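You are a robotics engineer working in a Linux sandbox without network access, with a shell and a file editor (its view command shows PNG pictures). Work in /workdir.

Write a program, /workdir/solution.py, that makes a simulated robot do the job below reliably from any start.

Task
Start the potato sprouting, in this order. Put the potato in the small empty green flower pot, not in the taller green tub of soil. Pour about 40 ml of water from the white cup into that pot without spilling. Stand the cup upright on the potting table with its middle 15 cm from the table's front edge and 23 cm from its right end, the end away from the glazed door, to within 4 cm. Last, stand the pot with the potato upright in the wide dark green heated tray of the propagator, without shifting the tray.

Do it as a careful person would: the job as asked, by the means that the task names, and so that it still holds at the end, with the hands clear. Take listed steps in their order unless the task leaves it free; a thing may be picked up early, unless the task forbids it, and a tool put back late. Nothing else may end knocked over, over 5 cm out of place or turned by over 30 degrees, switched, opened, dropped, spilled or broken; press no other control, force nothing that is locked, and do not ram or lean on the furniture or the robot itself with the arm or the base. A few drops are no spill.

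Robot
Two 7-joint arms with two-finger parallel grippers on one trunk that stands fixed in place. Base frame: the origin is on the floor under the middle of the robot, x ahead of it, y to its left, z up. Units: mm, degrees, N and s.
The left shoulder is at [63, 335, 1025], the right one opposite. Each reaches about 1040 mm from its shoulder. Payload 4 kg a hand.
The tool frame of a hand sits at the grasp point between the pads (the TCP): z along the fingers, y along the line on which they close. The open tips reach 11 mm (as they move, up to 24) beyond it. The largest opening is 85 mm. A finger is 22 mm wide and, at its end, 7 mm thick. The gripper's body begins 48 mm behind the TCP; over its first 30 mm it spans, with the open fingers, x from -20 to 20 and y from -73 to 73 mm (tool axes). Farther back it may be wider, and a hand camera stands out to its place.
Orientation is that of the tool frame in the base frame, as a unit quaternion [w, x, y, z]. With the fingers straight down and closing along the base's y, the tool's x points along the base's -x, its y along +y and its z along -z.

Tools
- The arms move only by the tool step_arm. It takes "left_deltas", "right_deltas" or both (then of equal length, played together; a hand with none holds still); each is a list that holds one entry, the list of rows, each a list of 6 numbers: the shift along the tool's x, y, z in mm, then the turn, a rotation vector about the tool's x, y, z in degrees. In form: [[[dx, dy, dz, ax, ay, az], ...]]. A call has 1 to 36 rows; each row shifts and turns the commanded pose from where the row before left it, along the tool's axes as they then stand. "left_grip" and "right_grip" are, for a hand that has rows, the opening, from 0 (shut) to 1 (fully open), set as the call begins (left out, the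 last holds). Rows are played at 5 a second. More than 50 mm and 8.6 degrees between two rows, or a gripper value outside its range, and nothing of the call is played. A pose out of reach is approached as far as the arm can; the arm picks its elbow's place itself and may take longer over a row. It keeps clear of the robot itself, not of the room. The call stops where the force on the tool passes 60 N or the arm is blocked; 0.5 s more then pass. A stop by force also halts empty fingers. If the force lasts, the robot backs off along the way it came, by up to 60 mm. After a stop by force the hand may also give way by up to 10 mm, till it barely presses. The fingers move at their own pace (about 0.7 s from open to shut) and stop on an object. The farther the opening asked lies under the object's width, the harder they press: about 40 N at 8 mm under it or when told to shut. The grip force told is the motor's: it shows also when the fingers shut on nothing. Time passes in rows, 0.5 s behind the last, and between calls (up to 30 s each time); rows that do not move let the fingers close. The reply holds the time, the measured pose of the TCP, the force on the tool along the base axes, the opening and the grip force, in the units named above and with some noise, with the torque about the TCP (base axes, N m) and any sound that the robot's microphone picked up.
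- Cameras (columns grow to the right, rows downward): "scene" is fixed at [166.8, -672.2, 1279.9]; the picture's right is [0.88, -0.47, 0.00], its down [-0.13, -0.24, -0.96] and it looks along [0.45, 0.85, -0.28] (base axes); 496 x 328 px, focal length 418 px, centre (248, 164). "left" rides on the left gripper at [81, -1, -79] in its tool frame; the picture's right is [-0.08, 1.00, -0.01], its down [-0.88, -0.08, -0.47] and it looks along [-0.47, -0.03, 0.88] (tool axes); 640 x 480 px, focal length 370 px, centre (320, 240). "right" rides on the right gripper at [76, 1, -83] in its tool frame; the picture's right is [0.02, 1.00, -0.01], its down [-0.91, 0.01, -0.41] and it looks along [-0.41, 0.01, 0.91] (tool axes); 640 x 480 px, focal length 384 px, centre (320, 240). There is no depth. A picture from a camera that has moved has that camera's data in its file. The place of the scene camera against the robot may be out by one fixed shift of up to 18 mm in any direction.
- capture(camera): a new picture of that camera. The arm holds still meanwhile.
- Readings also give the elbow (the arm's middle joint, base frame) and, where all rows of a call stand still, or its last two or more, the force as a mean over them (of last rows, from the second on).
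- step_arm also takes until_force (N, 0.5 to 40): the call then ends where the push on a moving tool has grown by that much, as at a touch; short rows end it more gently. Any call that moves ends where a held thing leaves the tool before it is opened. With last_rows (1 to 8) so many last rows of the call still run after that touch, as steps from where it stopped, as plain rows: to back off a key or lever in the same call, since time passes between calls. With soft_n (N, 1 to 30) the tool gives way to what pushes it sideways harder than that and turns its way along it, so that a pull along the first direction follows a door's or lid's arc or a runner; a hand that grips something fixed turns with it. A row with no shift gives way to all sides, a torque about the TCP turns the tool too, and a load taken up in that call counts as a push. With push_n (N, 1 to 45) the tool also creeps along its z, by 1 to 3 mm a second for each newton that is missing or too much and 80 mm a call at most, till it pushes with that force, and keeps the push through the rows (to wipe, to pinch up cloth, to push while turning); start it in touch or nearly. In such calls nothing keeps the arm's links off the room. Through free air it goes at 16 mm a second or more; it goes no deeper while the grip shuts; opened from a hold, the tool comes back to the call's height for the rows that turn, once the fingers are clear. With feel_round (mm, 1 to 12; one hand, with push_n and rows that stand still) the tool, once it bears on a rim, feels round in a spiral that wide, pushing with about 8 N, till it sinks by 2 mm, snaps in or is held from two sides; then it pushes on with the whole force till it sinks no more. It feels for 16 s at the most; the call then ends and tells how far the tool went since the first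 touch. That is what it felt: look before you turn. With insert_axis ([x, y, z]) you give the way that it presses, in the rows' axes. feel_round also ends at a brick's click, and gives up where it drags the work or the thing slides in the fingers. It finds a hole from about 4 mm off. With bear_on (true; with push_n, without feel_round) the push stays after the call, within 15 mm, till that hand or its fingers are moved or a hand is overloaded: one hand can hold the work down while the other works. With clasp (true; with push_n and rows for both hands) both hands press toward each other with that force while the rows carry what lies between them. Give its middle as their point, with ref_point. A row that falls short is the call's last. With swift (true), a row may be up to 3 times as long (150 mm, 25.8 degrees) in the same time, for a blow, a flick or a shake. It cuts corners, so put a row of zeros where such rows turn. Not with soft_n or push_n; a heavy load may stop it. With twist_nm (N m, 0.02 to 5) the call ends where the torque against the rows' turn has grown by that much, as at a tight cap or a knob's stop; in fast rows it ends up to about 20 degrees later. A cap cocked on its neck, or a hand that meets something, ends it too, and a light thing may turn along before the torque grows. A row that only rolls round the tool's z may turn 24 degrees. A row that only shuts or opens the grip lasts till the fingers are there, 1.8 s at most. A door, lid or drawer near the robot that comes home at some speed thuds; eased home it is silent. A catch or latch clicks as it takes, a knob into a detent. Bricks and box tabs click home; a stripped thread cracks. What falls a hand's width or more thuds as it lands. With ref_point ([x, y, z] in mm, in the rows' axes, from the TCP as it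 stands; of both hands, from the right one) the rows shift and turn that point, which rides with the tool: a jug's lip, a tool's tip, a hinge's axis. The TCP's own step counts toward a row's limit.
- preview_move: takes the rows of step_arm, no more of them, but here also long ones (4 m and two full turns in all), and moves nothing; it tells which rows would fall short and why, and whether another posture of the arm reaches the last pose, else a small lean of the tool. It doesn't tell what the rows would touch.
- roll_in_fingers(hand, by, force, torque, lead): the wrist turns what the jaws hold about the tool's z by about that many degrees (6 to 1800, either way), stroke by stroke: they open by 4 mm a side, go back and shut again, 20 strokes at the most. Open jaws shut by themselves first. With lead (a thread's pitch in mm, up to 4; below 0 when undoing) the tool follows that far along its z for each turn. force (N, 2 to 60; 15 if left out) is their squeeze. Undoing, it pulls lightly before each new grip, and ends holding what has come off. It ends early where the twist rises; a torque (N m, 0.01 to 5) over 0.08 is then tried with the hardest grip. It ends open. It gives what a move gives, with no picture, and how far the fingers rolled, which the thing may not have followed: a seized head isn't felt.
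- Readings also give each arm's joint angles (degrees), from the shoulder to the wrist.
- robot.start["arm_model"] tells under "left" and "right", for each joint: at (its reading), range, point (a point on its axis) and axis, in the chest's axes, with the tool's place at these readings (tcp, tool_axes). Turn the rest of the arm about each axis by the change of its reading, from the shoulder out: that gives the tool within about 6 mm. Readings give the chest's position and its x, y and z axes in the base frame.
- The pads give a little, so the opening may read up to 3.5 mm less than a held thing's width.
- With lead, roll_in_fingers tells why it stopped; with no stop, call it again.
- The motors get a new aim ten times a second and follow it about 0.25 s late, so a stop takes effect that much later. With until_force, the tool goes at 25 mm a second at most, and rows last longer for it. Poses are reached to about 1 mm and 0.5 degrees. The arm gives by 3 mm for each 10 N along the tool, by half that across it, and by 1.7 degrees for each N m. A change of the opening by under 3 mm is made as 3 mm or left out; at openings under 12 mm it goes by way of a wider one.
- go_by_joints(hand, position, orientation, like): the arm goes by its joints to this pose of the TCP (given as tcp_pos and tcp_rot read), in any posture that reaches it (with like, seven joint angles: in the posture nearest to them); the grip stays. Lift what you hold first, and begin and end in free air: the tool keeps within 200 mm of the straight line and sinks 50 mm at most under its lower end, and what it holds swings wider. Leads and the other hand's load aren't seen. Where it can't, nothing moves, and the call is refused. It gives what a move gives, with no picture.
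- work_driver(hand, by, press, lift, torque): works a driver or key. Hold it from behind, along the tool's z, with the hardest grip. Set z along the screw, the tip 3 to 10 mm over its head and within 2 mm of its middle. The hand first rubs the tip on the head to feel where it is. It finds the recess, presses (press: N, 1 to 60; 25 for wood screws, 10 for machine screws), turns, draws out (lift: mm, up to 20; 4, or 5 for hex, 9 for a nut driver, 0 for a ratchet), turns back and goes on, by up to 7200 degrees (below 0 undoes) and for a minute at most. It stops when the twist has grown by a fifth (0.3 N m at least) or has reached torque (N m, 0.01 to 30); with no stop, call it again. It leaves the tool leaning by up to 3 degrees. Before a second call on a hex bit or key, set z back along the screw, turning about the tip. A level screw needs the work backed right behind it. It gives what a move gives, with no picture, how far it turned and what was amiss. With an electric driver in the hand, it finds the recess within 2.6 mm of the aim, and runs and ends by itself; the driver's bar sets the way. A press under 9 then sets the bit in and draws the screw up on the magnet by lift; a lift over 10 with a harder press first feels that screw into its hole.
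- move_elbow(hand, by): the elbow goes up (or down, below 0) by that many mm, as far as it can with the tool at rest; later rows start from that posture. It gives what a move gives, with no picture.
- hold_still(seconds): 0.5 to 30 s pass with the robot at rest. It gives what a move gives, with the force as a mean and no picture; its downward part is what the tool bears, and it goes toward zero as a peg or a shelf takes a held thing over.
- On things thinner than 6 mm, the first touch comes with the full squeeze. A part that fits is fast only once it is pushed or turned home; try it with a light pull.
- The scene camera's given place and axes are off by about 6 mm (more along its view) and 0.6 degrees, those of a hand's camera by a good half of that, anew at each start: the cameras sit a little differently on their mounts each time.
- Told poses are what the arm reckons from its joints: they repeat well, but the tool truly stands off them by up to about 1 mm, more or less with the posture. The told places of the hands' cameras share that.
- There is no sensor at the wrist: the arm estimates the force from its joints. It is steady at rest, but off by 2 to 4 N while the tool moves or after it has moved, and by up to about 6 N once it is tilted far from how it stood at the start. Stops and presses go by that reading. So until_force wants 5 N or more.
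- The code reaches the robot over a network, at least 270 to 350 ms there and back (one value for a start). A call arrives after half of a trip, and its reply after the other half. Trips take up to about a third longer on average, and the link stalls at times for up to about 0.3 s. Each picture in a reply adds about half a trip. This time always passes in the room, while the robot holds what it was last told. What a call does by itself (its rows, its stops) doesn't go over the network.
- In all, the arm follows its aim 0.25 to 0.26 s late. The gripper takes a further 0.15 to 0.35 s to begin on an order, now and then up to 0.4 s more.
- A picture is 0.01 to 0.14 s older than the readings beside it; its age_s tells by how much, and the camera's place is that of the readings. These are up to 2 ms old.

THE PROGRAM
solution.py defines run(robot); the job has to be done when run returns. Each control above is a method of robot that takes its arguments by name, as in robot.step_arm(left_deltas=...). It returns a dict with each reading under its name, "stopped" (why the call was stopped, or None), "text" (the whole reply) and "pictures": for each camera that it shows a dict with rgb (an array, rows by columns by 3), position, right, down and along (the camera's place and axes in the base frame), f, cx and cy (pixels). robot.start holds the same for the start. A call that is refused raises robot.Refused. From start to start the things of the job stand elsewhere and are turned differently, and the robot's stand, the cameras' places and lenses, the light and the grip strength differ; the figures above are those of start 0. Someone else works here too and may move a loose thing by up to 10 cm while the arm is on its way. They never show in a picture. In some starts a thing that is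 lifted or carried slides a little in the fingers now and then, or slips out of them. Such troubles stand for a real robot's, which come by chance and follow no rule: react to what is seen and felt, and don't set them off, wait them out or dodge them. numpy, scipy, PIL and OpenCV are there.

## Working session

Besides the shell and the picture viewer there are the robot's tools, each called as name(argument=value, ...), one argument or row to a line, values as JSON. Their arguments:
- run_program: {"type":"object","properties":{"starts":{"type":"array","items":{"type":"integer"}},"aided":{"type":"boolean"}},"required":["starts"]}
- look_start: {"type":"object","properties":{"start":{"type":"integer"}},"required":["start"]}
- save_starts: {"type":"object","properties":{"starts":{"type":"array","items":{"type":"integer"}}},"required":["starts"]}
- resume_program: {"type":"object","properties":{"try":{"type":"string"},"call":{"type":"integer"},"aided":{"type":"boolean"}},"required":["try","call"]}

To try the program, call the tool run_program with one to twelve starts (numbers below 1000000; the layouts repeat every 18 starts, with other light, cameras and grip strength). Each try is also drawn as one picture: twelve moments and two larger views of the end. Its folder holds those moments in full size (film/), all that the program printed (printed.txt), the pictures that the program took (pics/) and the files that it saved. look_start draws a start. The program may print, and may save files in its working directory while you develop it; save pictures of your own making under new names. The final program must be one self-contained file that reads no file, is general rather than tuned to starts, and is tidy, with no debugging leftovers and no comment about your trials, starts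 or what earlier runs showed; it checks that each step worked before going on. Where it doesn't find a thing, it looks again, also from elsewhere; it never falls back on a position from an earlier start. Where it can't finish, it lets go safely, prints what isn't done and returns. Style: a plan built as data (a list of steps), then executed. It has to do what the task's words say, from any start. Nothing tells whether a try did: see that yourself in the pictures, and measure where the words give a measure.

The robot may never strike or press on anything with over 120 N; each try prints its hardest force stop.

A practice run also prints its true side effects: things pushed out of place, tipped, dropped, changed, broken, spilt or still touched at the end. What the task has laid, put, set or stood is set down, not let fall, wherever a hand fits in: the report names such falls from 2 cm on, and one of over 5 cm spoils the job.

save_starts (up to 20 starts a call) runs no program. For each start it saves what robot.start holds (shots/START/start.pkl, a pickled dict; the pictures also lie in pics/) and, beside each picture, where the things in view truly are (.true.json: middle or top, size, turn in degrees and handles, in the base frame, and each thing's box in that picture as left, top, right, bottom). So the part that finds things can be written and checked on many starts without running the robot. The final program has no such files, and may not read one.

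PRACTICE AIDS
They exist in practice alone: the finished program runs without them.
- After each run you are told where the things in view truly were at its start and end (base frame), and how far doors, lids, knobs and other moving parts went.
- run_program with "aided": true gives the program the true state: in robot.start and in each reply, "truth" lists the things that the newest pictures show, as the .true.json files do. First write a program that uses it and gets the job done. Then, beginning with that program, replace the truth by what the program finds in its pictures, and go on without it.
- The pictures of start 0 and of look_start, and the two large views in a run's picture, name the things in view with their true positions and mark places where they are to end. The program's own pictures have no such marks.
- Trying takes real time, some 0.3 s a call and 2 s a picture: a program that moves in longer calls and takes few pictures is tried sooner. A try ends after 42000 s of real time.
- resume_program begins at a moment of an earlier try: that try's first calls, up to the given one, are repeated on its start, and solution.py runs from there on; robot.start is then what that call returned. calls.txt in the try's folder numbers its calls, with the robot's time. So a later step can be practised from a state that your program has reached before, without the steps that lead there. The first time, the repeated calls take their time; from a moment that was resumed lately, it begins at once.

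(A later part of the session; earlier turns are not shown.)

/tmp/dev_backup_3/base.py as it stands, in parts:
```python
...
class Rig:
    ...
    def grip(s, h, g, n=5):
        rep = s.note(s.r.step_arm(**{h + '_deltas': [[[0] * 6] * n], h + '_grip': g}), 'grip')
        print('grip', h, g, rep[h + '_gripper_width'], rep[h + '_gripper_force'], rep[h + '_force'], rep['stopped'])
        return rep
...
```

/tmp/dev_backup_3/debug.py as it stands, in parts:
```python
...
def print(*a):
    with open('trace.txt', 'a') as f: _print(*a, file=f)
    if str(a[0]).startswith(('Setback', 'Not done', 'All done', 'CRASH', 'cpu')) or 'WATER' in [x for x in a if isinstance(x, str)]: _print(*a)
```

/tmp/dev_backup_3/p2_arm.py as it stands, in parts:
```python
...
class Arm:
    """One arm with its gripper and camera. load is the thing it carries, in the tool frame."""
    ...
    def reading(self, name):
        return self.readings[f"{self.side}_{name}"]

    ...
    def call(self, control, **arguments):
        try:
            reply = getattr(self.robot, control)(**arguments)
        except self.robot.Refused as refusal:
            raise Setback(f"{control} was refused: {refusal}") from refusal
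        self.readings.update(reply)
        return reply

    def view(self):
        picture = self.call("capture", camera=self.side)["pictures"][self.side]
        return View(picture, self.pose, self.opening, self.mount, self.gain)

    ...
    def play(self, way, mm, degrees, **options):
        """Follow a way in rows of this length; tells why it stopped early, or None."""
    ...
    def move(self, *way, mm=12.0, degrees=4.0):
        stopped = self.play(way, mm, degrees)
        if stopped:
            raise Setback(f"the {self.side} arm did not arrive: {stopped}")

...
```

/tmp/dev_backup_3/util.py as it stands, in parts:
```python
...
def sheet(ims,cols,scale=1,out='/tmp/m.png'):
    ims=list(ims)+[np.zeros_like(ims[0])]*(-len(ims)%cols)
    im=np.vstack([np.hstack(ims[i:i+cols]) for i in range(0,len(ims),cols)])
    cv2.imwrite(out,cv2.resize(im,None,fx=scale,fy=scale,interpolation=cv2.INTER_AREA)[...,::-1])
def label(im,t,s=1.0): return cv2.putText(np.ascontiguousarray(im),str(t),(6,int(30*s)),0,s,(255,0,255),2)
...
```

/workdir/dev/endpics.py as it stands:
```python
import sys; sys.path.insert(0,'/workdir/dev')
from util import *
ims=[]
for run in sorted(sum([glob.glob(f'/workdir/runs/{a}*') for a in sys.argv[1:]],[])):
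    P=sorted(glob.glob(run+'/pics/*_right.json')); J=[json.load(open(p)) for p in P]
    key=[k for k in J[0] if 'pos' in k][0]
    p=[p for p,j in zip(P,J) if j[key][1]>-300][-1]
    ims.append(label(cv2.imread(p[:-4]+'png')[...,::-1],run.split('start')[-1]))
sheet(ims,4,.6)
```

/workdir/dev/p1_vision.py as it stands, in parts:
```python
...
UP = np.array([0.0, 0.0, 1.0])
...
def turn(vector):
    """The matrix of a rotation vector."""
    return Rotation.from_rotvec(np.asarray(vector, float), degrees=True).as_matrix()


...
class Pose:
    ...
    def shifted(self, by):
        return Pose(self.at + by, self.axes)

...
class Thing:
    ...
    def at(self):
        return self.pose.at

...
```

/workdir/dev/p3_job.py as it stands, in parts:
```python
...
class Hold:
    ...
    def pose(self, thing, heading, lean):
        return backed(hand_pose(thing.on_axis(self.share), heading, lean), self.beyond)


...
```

View /tmp/m.png

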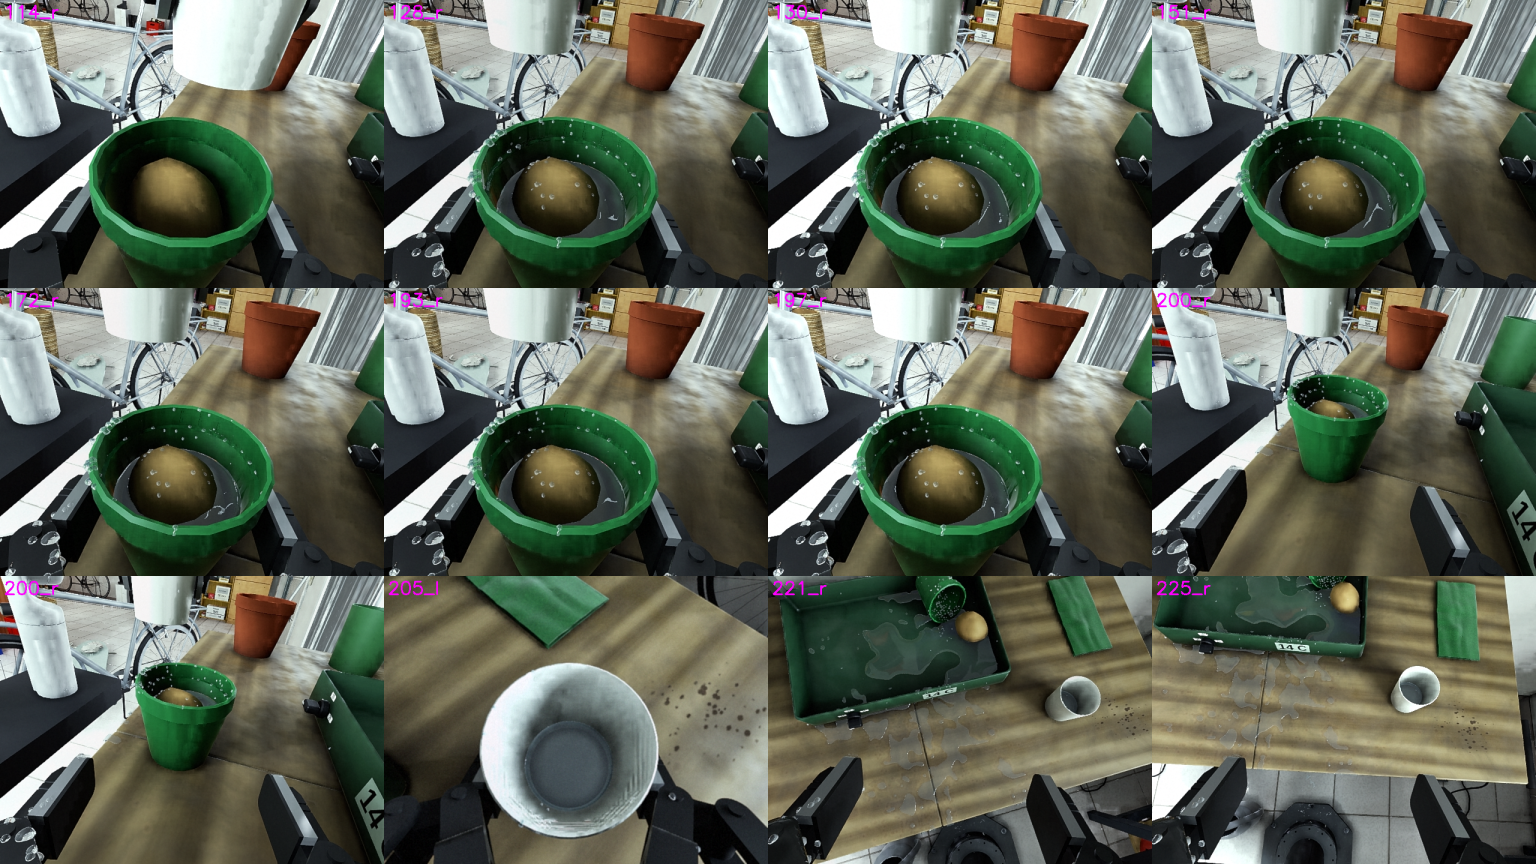

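```bash
cd /workdir; cat > dev/settle.py <<'E'
import sys,glob,re
for run in sorted(sum([glob.glob(f'/workdir/runs/{a}*') for a in sys.argv[1:]],[])):
    s=''.join(l.split()[3][0] for l in open(run+'/calls.txt'))
    print(run.split('/')[-1],[len(m)//2 for m in re.findall('(?:hc){2,}',s)],end='; ')
E
python dev/settle.py 043 044; python - <<'E'
import sys; sys.path.insert(0,'/workdir/dev')
from util import *
ims=[label(cv2.imread(f'/workdir/runs/044_start1008/pics/{n}_right.png')[...,::-1],f'1008 {n}') for n in (128,130,134,139,145,148,149,152)]
sheet(ims,4,.6)
E
tail -16 runs/044_start1008/calls.txt | awk '{printf "%s:%s:%s ",$1,$2,substr($4,1,4)}'
```

```text
043_start1000 [5, 2]; 043_start1001 [24, 2]; 043_start1002 [11, 2]; 043_start1003 [12, 2]; 043_start1004 [5, 2]; 043_start1005 [5, 2]; 044_start1006 [4, 2]; 044_start1007 [10, 2]; 044_start1008 [2, 2]; 044_start1009 [4, 2]; 044_start1010 [15, 2]; 044_start1011 [7, 3]; 044_start1012 [4, 2]; 044_start1013 [2, 30]; 044_start1014 [5, 2]; 044_start1015 [3, 2]; 044_start1016 [5, 2]; 044_start1017 [4, 2]; 110:213.9:step 111:215.9:step 112:217.3:hold 113:217.7:capt 114:218.2:capt 115:222.4:hold 116:222.8:capt 117:226.8:hold 118:227.1:capt 119:229.6:step 120:232.1:step 121:232.5:capt 122:233.0:capt 123:237.4:step 124:237.7:capt 125:238.3:capt 
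```

View /tmp/m.png

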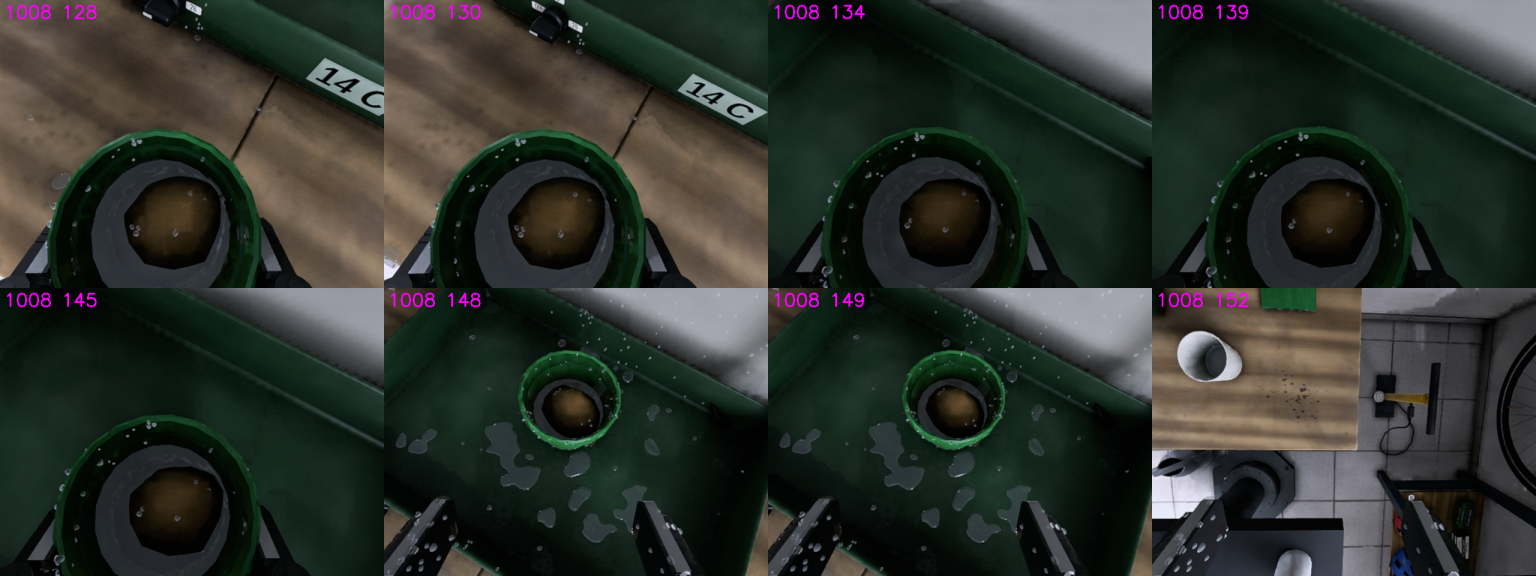

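```bash
cd /workdir; python dev/endpics.py 044; cat dev/x_head.py dev/x1.py dev/watch.py; sed -n 70,118p runs/044_start1008/calls.txt | awk '{printf "%s:%s:%s ",$1,$2,substr($4,1,4)}'
```

```text
import time, pickle
def calibrate(v): return Pose(np.zeros(3)), 1.0
class X:
    def __init__(s, robot):
        s.robot=robot; rd=dict(robot.start); p=next(iter(robot.start['pictures'].values()))
        robot.start['pictures'].setdefault('left',p); robot.start['pictures'].setdefault('right',p)
        s.l,s.r=Arm(robot,'left',rd),Arm(robot,'right',rd); s.l.other,s.r.other=s.r,s.l; s.rd=rd; s.t=time.time(); s.c=rd['clock']
    def T(s,n): return next((o for o in s.rd.get('truth') or [] if o['name']==n),None)
    def say(s,w):
        f=lambda o:o and (list(map(int,o['centre'])),int(o['yaw']),o['tilt'])
        print(w,'t%.1f'%s.rd['clock'],'real/sim %.1f'%((time.time()-s.t)/max(s.rd['clock']-s.c,.01)),f(s.T('nursery pot')),f(s.T('potato')),np.round(s.r.reading('force'),1).tolist(),s.r.opening)
        s.t=time.time(); s.c=s.rd['clock']
def run(robot):
    x=X(robot); r=x.r
    for i in range(6): r.call('hold_still',seconds=1.5); x.say('held')
    r.grip(85); x.say('open')
    for i in range(8): r.call('hold_still',seconds=1.0); x.say('free')
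import time
def run(robot):
    time.sleep(DELAY); prev=None
    for k in range(COUNT):
        r=robot.preview_move(left_deltas=[[[0,0,0,0,0,0]]])
        T={o['name']:o for o in r.get('truth') or []}
        s=[(list(map(int,T[n]['centre'])),int(T[n]['yaw']),T[n]['tilt']) if n in T else None for n in('nursery pot','potato')]
        if s!=prev: print(k,*s)
        prev=s
    print(robot.hold_still(seconds=0.5)['clock'])
70:133.8:step 71:136.5:step 72:136.8:capt 73:137.4:capt 74:138.2:capt 75:142.1:hold 76:142.5:capt 77:146.5:hold 78:146.8:capt 79:149.2:step 80:151.7:step 81:152.0:capt 82:157.5:step 83:158.0:prev 84:165.6:step 85:166.0:capt 86:167.3:step 87:170.9:step 88:172.2:hold 89:172.6:capt 90:175.2:step 91:177.8:step 92:178.1:capt 93:183.2:step 94:185.8:step 95:186.4:prev 96:191.0:step 97:191.4:capt 98:194.2:step 99:194.5:capt 100:196.7:step 101:197.0:capt 102:199.6:step 103:200.0:capt 104:202.4:step 105:202.8:capt 106:203.6:prev 107:209.5:step 108:209.9:capt 109:211.1:step 110:213.9:step 111:215.9:step 112:217.3:hold 113:217.7:capt 114:218.2:capt 115:222.4:hold 116:222.8:capt 117:226.8:hold 118:227.1:capt 
```

View /tmp/m.png

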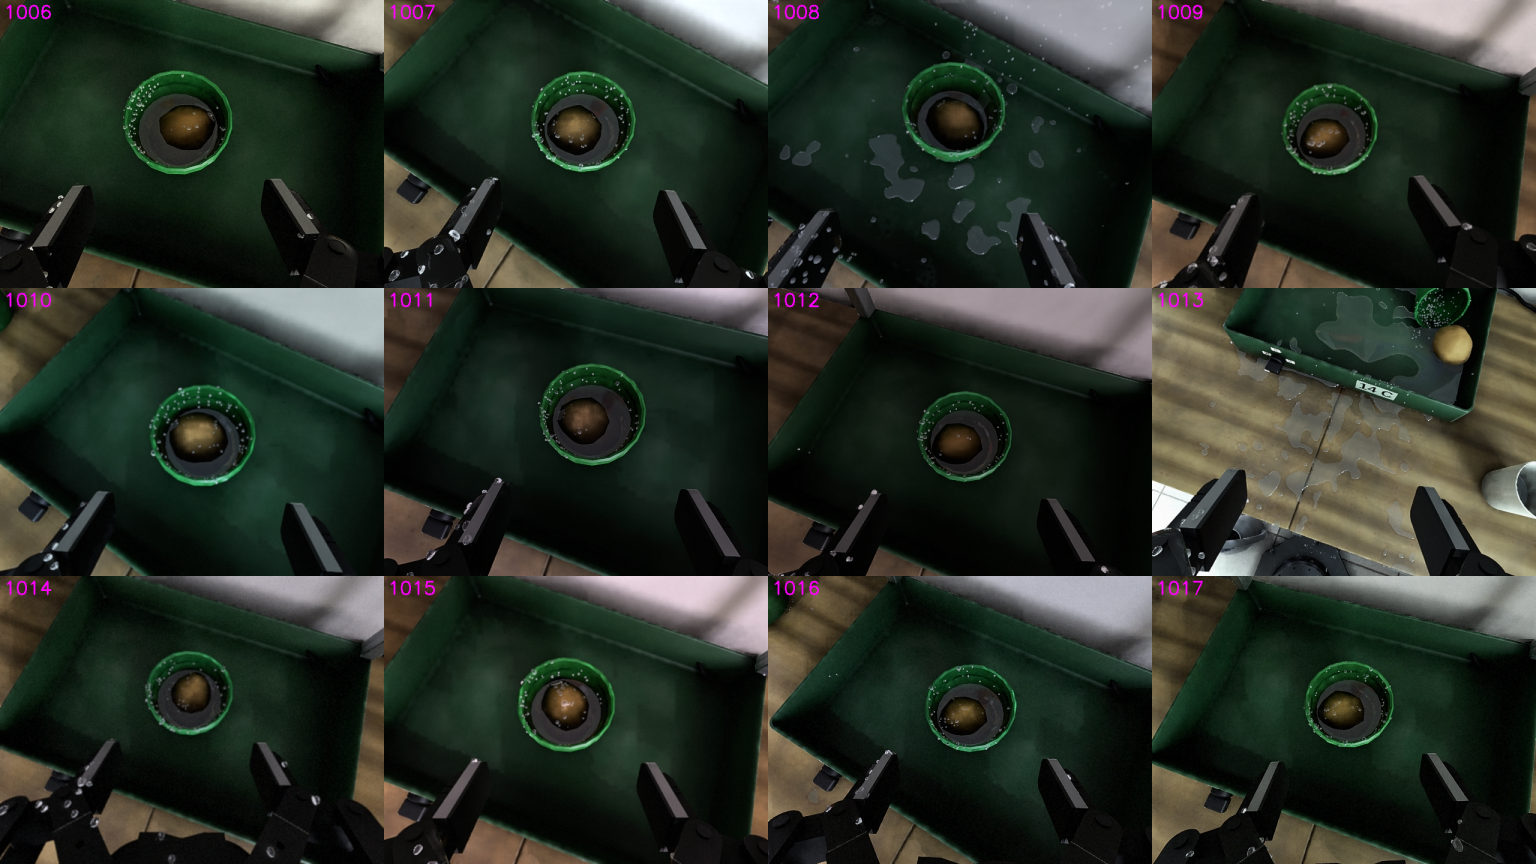

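```bash
cd /workdir; cat > dev/touch.py <<'E'
import sys; sys.path.insert(0,'/workdir/dev')
from util import *
for run in sorted(sum([glob.glob(f'/workdir/runs/{a}*') for a in sys.argv[1:]],[])):
    L=pickle.load(open(run+'/log.pkl','rb'))
    for i,(t,r) in enumerate(L):
        if t=='step_arm' and r['args'].get('until_force')==5 and 'right_deltas' in r['args'] and not L[i-1][1]['args'].get('until_force'):
            o=[]
            for t,x in L[i-3:i+3]:
                if t in('capture','preview_move'): continue
                T={q['name']:q for q in x.get('truth') or []}; p=T.get('nursery pot'); tr=T.get('propagator tray')
                o.append('%s z%.1f F%s%s gap %s/%s'%(t[0],x['right_tcp_pos'][2],x['right_force'][2],x.get('right_mean force',''),p and tr and p['foot_top_z'][0]-tr['top'][2],p and p['tilt']))
            print(run[-7:],' | '.join(o))
E
python dev/touch.py 038 035; python - <<'E'
import sys; sys.path.insert(0,'/workdir/dev')
from util import *
for r in sorted(glob.glob('/workdir/runs/04[34]*')):
    J=[json.load(open(p))['position'] for p in sorted(glob.glob(f'{r}/pics/*_right.json'))]
    k=[i for i,j in enumerate(J) if j[0]>640]
    if k: print(r[-4:],round(J[k[1]][2]-J[k[0]-2][2],1),end='; ')
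E
```

```text
start10 s z972.4 F-1.6 gap 19.0/0 | s z964.3 F-0.4 gap 11.0/0 | s z953.1 F2.7 gap -1.0/0 | h z953.1 F2.5[1.38, -1.38, 2.55] gap -1.0/0
start11 s z962.4 F-0.9 gap 18.0/0 | s z955.4 F-1.3 gap 11.0/0 | s z944.5 F1.3 gap 0.0/0 | h z944.3 F-0.1[0.13, -0.38, 0.36] gap 0.0/0
start12 s z977.1 F-3.8 gap 20.0/0 | s z969.1 F-2.3 gap 12.0/0 | s z957.1 F-0.2 gap 0.0/0 | h z957.1 F-0.4[0.05, -0.82, -0.39] gap 0.0/0
start13 s z967.2 F0.1 gap 22.0/0 | s z959.6 F0.6 gap 14.0/0 | s z946.2 F2.9 gap 0.0/0 | h z946.2 F2.5[0.16, 0.47, 2.6] gap 0.0/0
start14 s z966.2 F-1.6 gap 19.0/0 | s z957.9 F-1.9 gap 10.0/0 | s z947.2 F1.5 gap 0.0/0 | h z947.2 F1.2[-0.03, 1.12, 1.3] gap 0.0/0
start15 s z974.7 F-1.7 gap 19.0/0 | s z967.1 F0.8 gap 11.0/0 | s z955.4 F1.7 gap 0.0/0 | h z955.4 F1.1[0.46, -0.43, 1.2] gap 0.0/0
start16 s z984.9 F-3.1 gap 22.0/0 | s z977.2 F-4.2 gap 14.0/0 | s z963.5 F-1.1 gap 0.0/0 | h z963.5 F-1.5[1.44, -1.07, -1.52] gap 0.0/0
start17 s z979.8 F0.0 gap 20.0/1 | s z972.0 F-0.6 gap 13.0/1 | s z958.8 F1.5 gap 0.0/0 | h z959.3 F-0.1[0.7, 0.66, -0.22] gap 1.0/0
start15 s z974.5 F0.0 gap 19.0/0 | s z966.8 F0.1 gap 12.0/0 | s z955.3 F2.1 gap 0.0/0 | h z955.3 F1.7[-1.7, -1.82, 1.75] gap 0.0/0
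start18 s z973.2 F-1.9 gap 18.0/0 | s z965.8 F-2.0 gap 11.0/0 | s z955.0 F0.2 gap 0.0/0 | h z955.0 F0.1[0.15, 1.57, 0.11] gap 0.0/0
start19 s z978.7 F0.7 gap 21.0/0 | s z970.2 F-0.6 gap 13.0/0 | s z957.7 F2.7 gap 0.0/0 | h z957.7 F2.0[-0.41, -0.08, 2.19] gap 0.0/0
start20 s z967.3 F-0.4 gap 20.0/0 | s z960.1 F0.9 gap 12.0/0 | s z947.5 F2.0 gap 0.0/0 | h z947.5 F1.5[0.48, -1.76, 1.73] gap 0.0/0
start21 s z973.5 F-1.6 gap 19.0/0 | s z965.8 F-1.4 gap 11.0/0 | s z954.6 F-0.3 gap 0.0/0 | h z954.5 F-0.6[-2.05, -0.55, -0.68] gap 0.0/0
start24 s z964.4 F1.3 gap 15.0/2 | s z956.4 F1.8 gap 7.0/2 | s z948.1 F1.4 gap 0.0/1 | h z948.5 F2.2[-1.37, -0.52, 1.36] gap 0.0/2
start25 s z976.9 F2.3 gap 20.0/0 | s z968.4 F0.9 gap 12.0/0 | s z955.7 F4.3 gap 0.0/0 | h z955.7 F4.2[0.71, 1.08, 4.29] gap 0.0/0
1000 4.3; 1001 4.1; 1002 4.0; 1003 4.0; 1004 4.0; 1005 3.8; 1006 4.3; 1007 3.6; 1008 8.8; 1009 4.1; 1010 4.1; 1011 4.2; 1012 3.7; 1014 3.9; 1015 3.9; 1016 4.1; 1017 3.6; 
```

```bash
cd /workdir; cp solution.py /tmp/solution_v1.py; cat > dev/x_head.py <<'E'

import time, pickle
def calibrate(v): return Pose(np.zeros(3)), 1.0
class X:
    def __init__(s, robot):
        s.robot=robot; rd=dict(robot.start); p=next(iter(robot.start['pictures'].values()))
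        robot.start['pictures'].setdefault('left',p); robot.start['pictures'].setdefault('right',p)
        s.l,s.r=Arm(robot,'left',rd),Arm(robot,'right',rd); s.l.other,s.r.other=s.r,s.l; s.rd=rd; s.t=time.time(); s.c=rd['clock']
    def T(s,n): return next((o for o in s.rd.get('truth') or [] if o['name']==n),None)
    def say(s,w):
        f=lambda o:o and (*map(int,o['centre']),int(o['yaw']),o['tilt'])
        s.rate=(time.time()-s.t)/max(s.rd['clock']-s.c,.01)
        print(w,'t%.0f'%s.rd['clock'],'rate %.1f'%s.rate,f(s.T('nursery pot')),f(s.T('potato')),np.round(s.r.reading('force'),1).tolist(),s.r.opening)
        s.t=time.time(); s.c=s.rd['clock']
    def wait(s,w,n):
        s.say(w); R=[]
        for i in range(n):
            t=time.time(); s.r.call('hold_still',seconds=3); R.append(round((time.time()-t)/3.5,1))
            if R[-1]<2.5: break
        s.r.view(); s.say('  '+str(R)); return R[-1]<2.5
E
cat > dev/x.sh <<'E'
#!/bin/sh
cd /workdir; cat dev/p1_vision.py dev/p2_arm.py dev/x_head.py - > solution.py
E
sh dev/x.sh <<'E'
def run(robot):
    x=X(robot); r=x.r; home=r.aim
    x.wait('start',1)
    r.move(home.shifted(8*UP),mm=2)
    if x.wait('lifted',4): return
    r.move(home.shifted([3,2,9.5]),mm=2)
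    if x.wait('shifted',3): return
    r.move(Pose(home.at+10*UP,turn([0,8,0])@home.axes),mm=2,degrees=1)
    if x.wait('tilted',3): return
    r.move(Pose(home.at+10*UP,turn([0,-8,0])@home.axes),mm=2,degrees=1)
    if x.wait('tilted back',3): return
E
```

```text
(no output)
```

resume_program(
  try="044_start1013",
  call=108,
  aided=true,
)

```text
start 1013: the program ran to its end; ended at 208 s after 7 calls; force stops 0; side effects: nursery pot is still touched; degreaser cup is still touched; picture: runs/045_start1013/film.png
truly, at the start (base frame, mm): potato middle [432.0, 265.0, 927.0], turned 0.0 degrees; nursery pot middle [497.0, 87.0, 939.0], turned 154.0 degrees; degreaser cup middle [494.0, -44.0, 938.0], turned -88.0 degrees; potting table top top [489.0, 76.0, 903.0], turned -88.0 degrees; propagator tray top [729.0, 85.0, 907.0], turned -88.0 degrees; grow light switch middle [691.0, -47.0, 1245.0], turned to -14.0 degrees (shut -14.0, open 14.0); propagator heat dial middle [604.0, 180.0, 929.0], turned to 0.0 degrees (shut 0.0, open 180.0); clay pot middle [514.0, 446.0, 957.0], turned -146.0 degrees; heated propagator middle [739.0, 85.0, 1081.0], turned -88.0 degrees
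truly, at the end (base frame, mm): potato middle [469.0, 72.0, 943.0], turned -36.0 degrees; nursery pot middle [470.0, 72.0, 947.0], turned 155.0 degrees; degreaser cup middle [413.0, 154.0, 1036.0], turned -158.0 degrees; propagator tray top [729.0, 85.0, 907.0], turned -88.0 degrees; propagator heat dial middle [604.0, 180.0, 929.0], turned to 0.0 degrees (shut 0.0, open 180.0); clay pot middle [514.0, 446.0, 957.0], turned -146.0 degrees; heated propagator middle [739.0, 85.0, 1081.0], turned -88.0 degrees; grow light switch middle [691.0, -47.0, 1245.0], turned to -14.0 degrees (shut -14.0, open 14.0); garden rag middle [743.0, -290.0, 905.0], its own corners [[652.0, -253.0, 904.0], [653.0, -254.0, 906.0], [830.0, -250.0, 906.0], [831.0, -248.0, 904.0]], 57% lying open
truly, parts that move: grow light switch turns from -14 (shut) to 14 (open) degrees: -14 at the start, -14 to -14 on the way, -14 at the end; propagator heat dial turns from 0 (shut) to 180 (open) degrees: 0 at the start, 0 to 0 on the way, 0 at the end; key safe door turns from 0 (shut) to 110 (open) degrees: 0 at the start, 0 to 0 on the way, 0 at the end
start t190 rate 0.0 (470, 72, 939, 155, 0) (469, 72, 935, -36, 50) [2.3, -4.8, -2.1] 75.1
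  [35.3] t194 rate 33.0 (470, 72, 939, 155, 0) (469, 72, 935, -36, 50) [2.3, -4.4, -1.9] 75.1
lifted t196 rate 23.4 (470, 72, 947, 155, 0) (469, 72, 943, -36, 50) [2.5, -3.5, -3.7] 75.1
  [27.4, 15.5, 2.2] t208 rate 13.5 (470, 72, 947, 155, 0) (469, 72, 943, -36, 50) [2.4, -3.4, -3.7] 75.1
```

```bash
cd /workdir; sh dev/x.sh <<'E'
def run(robot):
    x=X(robot); r=x.r; home=r.aim
    r.move(home.shifted([2,1,0]),mm=1)
    if x.wait('slid',4): return
    r.move(home.shifted([2,1,3]),mm=2)
    if x.wait('lifted 3',4): return
    r.move(home.shifted([2,1,13]),mm=2)
    if x.wait('lifted 13',4): return
E
```

```text
(no output)
```

resume_program(
  try="044_start1013",
  call=108,
  aided=true,
)

```text
start 1013: the program ran to its end; ended at 225 s after 12 calls; force stops 0; side effects: nursery pot is still touched; degreaser cup is still touched; picture: runs/046_start1013/film.png
truly, at the start (base frame, mm): potato middle [432.0, 265.0, 927.0], turned 0.0 degrees; nursery pot middle [497.0, 87.0, 939.0], turned 154.0 degrees; degreaser cup middle [494.0, -44.0, 938.0], turned -88.0 degrees; potting table top top [489.0, 76.0, 903.0], turned -88.0 degrees; propagator tray top [729.0, 85.0, 907.0], turned -88.0 degrees; grow light switch middle [691.0, -47.0, 1245.0], turned to -14.0 degrees (shut -14.0, open 14.0); propagator heat dial middle [604.0, 180.0, 929.0], turned to 0.0 degrees (shut 0.0, open 180.0); clay pot middle [514.0, 446.0, 957.0], turned -146.0 degrees; heated propagator middle [739.0, 85.0, 1081.0], turned -88.0 degrees
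truly, at the end (base frame, mm): potato middle [471.0, 73.0, 937.0], turned -36.0 degrees; nursery pot middle [471.0, 73.0, 941.0], turned 155.0 degrees; degreaser cup middle [413.0, 154.0, 1036.0], turned -158.0 degrees; propagator tray top [729.0, 85.0, 907.0], turned -88.0 degrees; propagator heat dial middle [604.0, 180.0, 929.0], turned to 0.0 degrees (shut 0.0, open 180.0); clay pot middle [514.0, 446.0, 957.0], turned -146.0 degrees; heated propagator middle [739.0, 85.0, 1081.0], turned -88.0 degrees; grow light switch middle [691.0, -47.0, 1245.0], turned to -14.0 degrees (shut -14.0, open 14.0); garden rag middle [743.0, -290.0, 905.0], its own corners [[652.0, -253.0, 904.0], [653.0, -254.0, 906.0], [830.0, -250.0, 906.0], [831.0, -248.0, 904.0]], 57% lying open
truly, parts that move: grow light switch turns from -14 (shut) to 14 (open) degrees: -14 at the start, -14 to -14 on the way, -14 at the end; propagator heat dial turns from 0 (shut) to 180 (open) degrees: 0 at the start, 0 to 0 on the way, 0 at the end
slid t191 rate 28.3 (471, 73, 939, 155, 0) (471, 73, 935, -36, 50) [1.7, -4.7, -1.6] 75.1
  [31.4, 29.2, 29.7, 28.1] t207 rate 27.3 (471, 73, 939, 155, 0) (470, 73, 935, -36, 50) [1.3, -5.0, -1.8] 75.1
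lifted 3 t209 rate 19.3 (471, 72, 941, 155, 0) (471, 73, 937, -36, 50) [2.2, -4.2, -3.8] 75.1
  [23.8, 7.4, 2.5, 2.2] t224 rate 8.2 (471, 73, 941, 155, 0) (471, 73, 937, -36, 50) [2.1, -4.5, -3.8] 75.1
```

```bash
cd /workdir; sed -n 70,82p runs/043_start1001/calls.txt | awk '{printf "%s:%s:%s ",$1,$2,substr($4,1,4)}'; sh dev/x.sh <<'E'
def run(robot):
    x=X(robot); r=x.r; home=r.aim
    x.wait('start',1)
    r.move(home.shifted([0,0,5]),mm=2)
    x.wait('lifted 5',8)
    r.play([home.shifted(-8*UP)],1.5,2.0,until_force=7)
    x.wait('down',3)
    r.grip(85)
    x.wait('open',3)
E
python - <<'E'
import sys; sys.path.insert(0,'/workdir/dev')
from util import *
I=[cv2.imread(f'/workdir/runs/044_start1008/pics/{n}_right.png')[...,::-1].astype(np.float32) for n in ('093','095','098')]
B=[cv2.GaussianBlur(i,(0,0),1.5) for i in I]
sheet([np.clip(i*1.8,0,255).astype('uint8') for i in I]+[np.clip(128+12*(B[a]-B[b]),0,255).astype('uint8') for a,b in ((0,1),(1,2),(0,2))],3,.7)
E
```

```text
70:124.6:step 71:127.2:step 72:127.5:capt 73:128.0:capt 74:128.5:capt 75:132.5:hold 76:132.8:capt 77:136.7:hold 78:137.1:capt 79:141.1:hold 80:141.4:capt 81:145.3:hold 82:145.6:capt 
```

View /tmp/m.png

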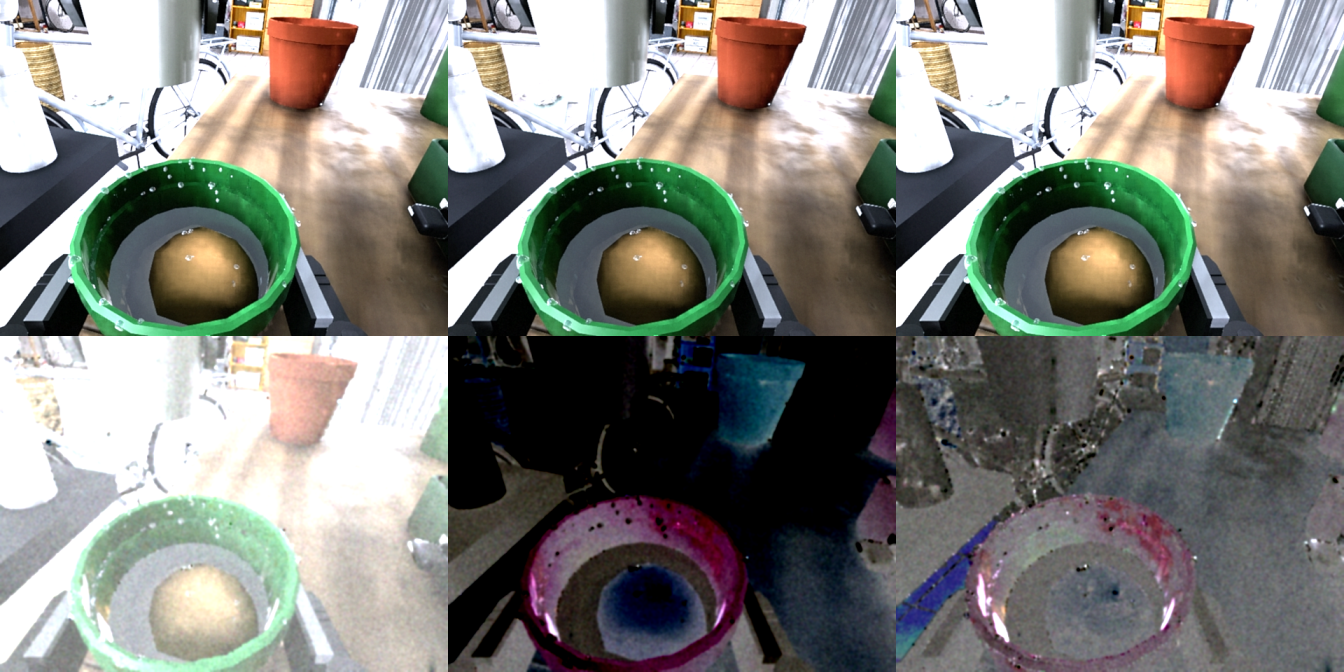

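resume_program(
  try="043_start1001",
  call=74,
  aided=true,
)

```text
start 1001: the program ran to its end; ended at 152 s after 11 calls; force stops 0; side effects: degreaser cup is still touched; picture: runs/047_start1001/film.png
truly, at the start (base frame, mm): potato middle [417.0, 239.0, 913.0], turned 162.0 degrees; nursery pot middle [480.0, 70.0, 926.0], turned 89.0 degrees; degreaser cup middle [496.0, -104.0, 925.0], turned -157.0 degrees; potting table top top [470.0, 36.0, 890.0], turned -92.0 degrees; propagator tray top [710.0, 26.0, 894.0], turned -92.0 degrees; grow light switch middle [661.0, -102.0, 1232.0], turned to -14.0 degrees (shut -14.0, open 14.0); propagator heat dial middle [592.0, 131.0, 916.0], turned to 0.0 degrees (shut 0.0, open 180.0); clay pot middle [508.0, 422.0, 944.0], turned -64.0 degrees; heated propagator middle [720.0, 25.0, 1067.0], turned -92.0 degrees
truly, at the end (base frame, mm): potato middle [478.0, 73.0, 921.0], turned 137.0 degrees; nursery pot middle [480.0, 72.0, 926.0], turned 91.0 degrees; degreaser cup middle [436.0, 162.0, 1022.0], turned 139.0 degrees; potting table top top [470.0, 36.0, 890.0], turned -92.0 degrees; propagator tray top [710.0, 26.0, 894.0], turned -92.0 degrees; propagator heat dial middle [592.0, 131.0, 916.0], turned to 0.0 degrees (shut 0.0, open 180.0); clay pot middle [508.0, 422.0, 944.0], turned -64.0 degrees; heated propagator middle [720.0, 25.0, 1067.0], turned -92.0 degrees; grow light switch middle [661.0, -102.0, 1232.0], turned to -14.0 degrees (shut -14.0, open 14.0); tub of potting soil middle [758.0, 400.0, 950.0], turned -67.0 degrees
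truly, parts that move: grow light switch turns from -14 (shut) to 14 (open) degrees: -14 at the start, -14 to -14 on the way, -14 at the end; propagator heat dial turns from 0 (shut) to 180 (open) degrees: 0 at the start, 0 to 0 on the way, 0 at the end; chervil drawer slides from 0 (shut) to 115 (open) mm: 0 at the start, 0 to 0 on the way, 0 at the end; cress drawer slides from 0 (shut) to 115 (open) mm: 0 at the start, 0 to 0 on the way, 0 at the end; poppy drawer slides from 0 (shut) to 115 (open) mm: 0 at the start, 0 to 0 on the way, 0 at the end; leek drawer slides from 0 (shut) to 115 (open) mm: 0 at the start, 0 to 0 on the way, 0 at the end; key safe door turns from 0 (shut) to 110 (open) degrees: 0 at the start, 0 to 0 on the way, 0 at the end; third code wheel turns from 0 (shut) to 240 (open) degrees: 0 at the start, 0 to 0 on the way, 0 at the end
start t128 rate 0.0 (480, 71, 926, 91, 0) (478, 73, 921, 136, 42) [1.8, -3.2, 3.4] 74.8
  [32.4] t132 rate 30.7 (480, 71, 926, 91, 0) (478, 73, 921, 136, 42) [1.9, -3.2, 3.4] 74.8
lifted 5 t134 rate 22.8 (480, 71, 930, 91, 0) (478, 73, 925, 136, 41) [1.7, -2.2, 0.9] 74.8
  [2.3] t138 rate 2.5 (480, 71, 930, 91, 0) (478, 73, 925, 136, 41) [1.7, -2.2, 0.8] 74.8
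down t141 rate 1.8 (480, 72, 926, 91, 0) (478, 73, 921, 137, 40) [2.1, -1.3, 4.4] 74.8
  [2.1] t145 rate 2.5 (480, 72, 926, 91, 0) (478, 73, 921, 137, 40) [2.2, -1.3, 3.9] 74.8
open t148 rate 1.5 (480, 72, 926, 91, 0) (478, 73, 921, 137, 40) [2.0, -1.0, 4.1] 85.0
  [1.8] t151 rate 2.0 (480, 72, 926, 91, 0) (478, 73, 921, 137, 40) [2.1, -1.0, 4.2] 85.0
```

```bash
cd /workdir; sh dev/x.sh <<'E'
def run(robot):
    x=X(robot); r=x.r; home=r.aim
    def touch(f):
        s=r.play([home.shifted(-32*UP)],1.5,2.0,until_force=f); return round(r.pose.at[2]-home.at[2],1), r.reading('force')[2], bool(s)
    for f in (5,5,7,7):
        r.move(home); r.move(home.shifted(-8*UP),mm=8); F=r.reading('force')[2]
        print(f,F,touch(f),touch(10),touch(10))
    x.wait('down',1); floor=r.aim
    for gap in (-0.7,0.5,1,1.5,2,3):
        r.move(floor.shifted(gap*UP)); r.call('hold_still',seconds=.5); x.say('gap %s'%gap); r.grip(85); x.say('  open'); woke=x.rate>3
        if woke: x.wait('  woke',3); return
        r.move(floor); r.grip(67); x.say('  shut')
E
```

```text
(no output)
```

resume_program(
  try="044_start1008",
  call=108,
  aided=true,
)

```text
start 1008: the program ran to its end; ended at 299 s after 43 calls; force stops 0; side effects: none; picture: runs/048_start1008/film.png
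truly, at the start (base frame, mm): potato middle [539.0, 281.0, 926.0], turned -36.0 degrees; nursery pot middle [499.0, 46.0, 938.0], turned 30.0 degrees; degreaser cup middle [511.0, -105.0, 938.0], turned 27.0 degrees; potting table top top [512.0, 32.0, 902.0], turned -89.0 degrees; propagator tray top [752.0, 35.0, 906.0], turned -89.0 degrees; grow light switch middle [710.0, -95.0, 1245.0], turned to -14.0 degrees (shut -14.0, open 14.0); propagator heat dial middle [629.0, 134.0, 928.0], turned to 0.0 degrees (shut 0.0, open 180.0); clay pot middle [539.0, 417.0, 956.0], turned -77.0 degrees
truly, at the end (base frame, mm): potato middle [775.0, 106.0, 941.0], turned -20.0 degrees; nursery pot middle [772.0, 102.0, 942.0], turned -41.0 degrees; degreaser cup middle [577.0, -236.0, 938.0], turned -3.0 degrees; potting table top top [512.0, 32.0, 902.0], turned -89.0 degrees; propagator tray top [752.0, 35.0, 906.0], turned -89.0 degrees; propagator heat dial middle [629.0, 134.0, 928.0], turned to 0.0 degrees (shut 0.0, open 180.0); heated propagator middle [762.0, 36.0, 1080.0], turned -89.0 degrees; clay pot middle [539.0, 417.0, 956.0], turned -77.0 degrees; heated propagator cord middle [900.0, -214.0, 938.0]; grow light switch middle [710.0, -95.0, 1245.0], turned to -14.0 degrees (shut -14.0, open 14.0); heated propagator plug middle [925.0, -262.0, 1082.0], turned -89.0 degrees; key safe door middle [836.0, 413.0, 1305.0], turned to 0.0 degrees (shut 0.0, open 110.0); garden rag middle [756.0, -340.0, 904.0], its own corners [[666.0, -300.0, 903.0], [667.0, -301.0, 905.0], [844.0, -302.0, 905.0], [845.0, -300.0, 903.0]], 57% lying open; tub of potting soil middle [769.0, 422.0, 962.0], turned -55.0 degrees
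truly, parts that move: grow light switch turns from -14 (shut) to 14 (open) degrees: -14 at the start, -14 to -14 on the way, -14 at the end; propagator heat dial turns from 0 (shut) to 180 (open) degrees: 0 at the start, 0 to 0 on the way, 0 at the end; key safe door turns from 0 (shut) to 110 (open) degrees: 0 at the start, 0 to 0 on the way, 0 at the end
5 -2.8 (np.float64(-14.9), -1.9, True) (np.float64(-16.3), -2.1, True) (np.float64(-16.4), -1.9, True)
5 -3.1 (np.float64(-16.5), -1.1, True) (np.float64(-17.0), -1.2, True) (np.float64(-17.0), -1.4, True)
7 -3.7 (np.float64(-16.7), -1.1, True) (np.float64(-17.2), -2.3, True) (np.float64(-17.4), -1.1, True)
7 -3.2 (np.float64(-16.9), -1.9, True) (np.float64(-16.9), -1.6, True) (np.float64(-17.2), -1.9, True)
down t252 rate 2.5 (752, 37, 943, 9, 1) (754, 35, 938, -31, 42) [-1.5, -0.2, -1.9] 71.2
  [2.4] t256 rate 2.6 (752, 36, 943, 9, 1) (754, 34, 938, -31, 41) [-1.1, 0.3, -2.6] 71.2
gap -0.7 t259 rate 2.0 (752, 36, 943, 9, 1) (753, 34, 938, -31, 41) [-1.2, 0.1, -0.8] 71.2
  open t262 rate 2.3 (751, 36, 942, 9, 0) (754, 34, 938, -32, 40) [-1.4, 0.1, -3.3] 85.0
  shut t266 rate 5.1 (751, 37, 942, 8, 0) (753, 35, 938, -32, 41) [-1.2, 0.4, -3.4] 71.2
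gap 0.5 t268 rate 2.5 (751, 37, 942, 8, 0) (753, 35, 938, -32, 42) [-1.4, 0.5, -3.5] 71.2
  open t270 rate 1.8 (751, 37, 942, 8, 0) (753, 34, 938, -33, 40) [-1.2, 0.5, -3.5] 85.0
  shut t274 rate 1.8 (751, 37, 942, 8, 0) (754, 35, 938, -32, 41) [-0.4, 0.5, -1.5] 71.2
gap 1 t276 rate 2.4 (751, 37, 942, 8, 0) (753, 35, 938, -32, 42) [-1.7, 0.3, -3.5] 71.2
  open t279 rate 2.1 (751, 37, 942, 8, 0) (754, 34, 938, -33, 40) [-1.2, 0.3, -3.6] 85.0
  shut t282 rate 1.8 (752, 37, 942, 8, 0) (754, 35, 938, -32, 42) [-0.8, 1.0, -2.9] 71.2
gap 1.5 t284 rate 2.4 (752, 37, 943, 8, 0) (754, 36, 938, -32, 42) [-1.2, 0.6, -4.9] 71.2
  open t287 rate 29.1 (772, 102, 942, -41, 0) (775, 106, 941, -20, 91) [-0.9, 0.7, -2.8] 85.0
  woke t287 rate 0.0 (772, 102, 942, -41, 0) (775, 106, 941, -20, 91) [-0.9, 0.7, -2.8] 85.0
  [23.5, 2.6, 1.9] t298 rate 8.6 (772, 102, 942, -41, 0) (775, 106, 941, -20, 91) [-0.8, 0.7, -2.6] 85.0
```

```bash
cd /workdir; cat dev/slides.py; python dev/slides.py 03 2>&1 | tail -30 | cut -c1-220; sh dev/x.sh <<'E'
def run(robot):
    x=X(robot); r=x.r; home=r.aim
    def touch(f):
        s=r.play([home.shifted(-32*UP)],1.5,2.0,until_force=f); return round(r.pose.at[2]-home.at[2],1), r.reading('force')[2], bool(s)
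    def say(w): x.say('%s z%.1f G%s'%(w,r.pose.at[2]-home.at[2],r.reading('gripper_force')))
    r.move(home.shifted(-8*UP),mm=8); touch(7); touch(10); floor=r.aim.shifted(-.7*UP); r.move(floor); say('down')
    for more in (0.0,0.5,1.0,1.5,2.0,2.5):
        r.grip(r.opening+more); say('more %s'%more)
        for k in range(3):
            s=r.play([r.aim.shifted(-2*UP)],.5,2,until_force=15); say('   slide %s'%bool(s))
            if s or r.reading('force')[2]>12: break
        r.grip(85); r.move(floor); r.grip(67.5); say('  shut')
E
```

```text
import sys; sys.path.insert(0,'/workdir/dev')
from util import *
for run in sorted(sum([glob.glob(f'/workdir/runs/{a}*') for a in sys.argv[1:]],[])):
    L=pickle.load(open(run+'/log.pkl','rb')); R={}; last={}; out=[]
    for i,(t,r) in enumerate(L):
        R.update(r)
        for o in r.get('truth') or []:
            if o['name'] in ('potato','nursery pot','degreaser cup'):
                for h in('left','right'):
                    p=toolpose(R,h).inner(o['centre']); k=(h,o['name'])
                    if R[h+'_gripper_force']>6 and np.linalg.norm(p)<45 and R[h+'_gripper_width']>30 and (o['name']!='potato' or R[h+'_gripper_width']<60):
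                        if k in last and np.linalg.norm(p-last[k])>1.9: out.append(f"{i} {o['name'][-6:]} {np.round(p-last[k],1)}")
                        last[k]=p
                    else: last.pop(k,None)
    print(run[-11:],out)
Traceback (most recent call last):
  File "/workdir/dev/slides.py", line 4, in <module>
    L=pickle.load(open(run+'/log.pkl','rb')); R={}; last={}; out=[]
                  ~~~~^^^^^^^^^^^^^^^^^^^^^
FileNotFoundError: [Errno 2] No such file or directory: '/workdir/runs/030_start4/log.pkl'
```

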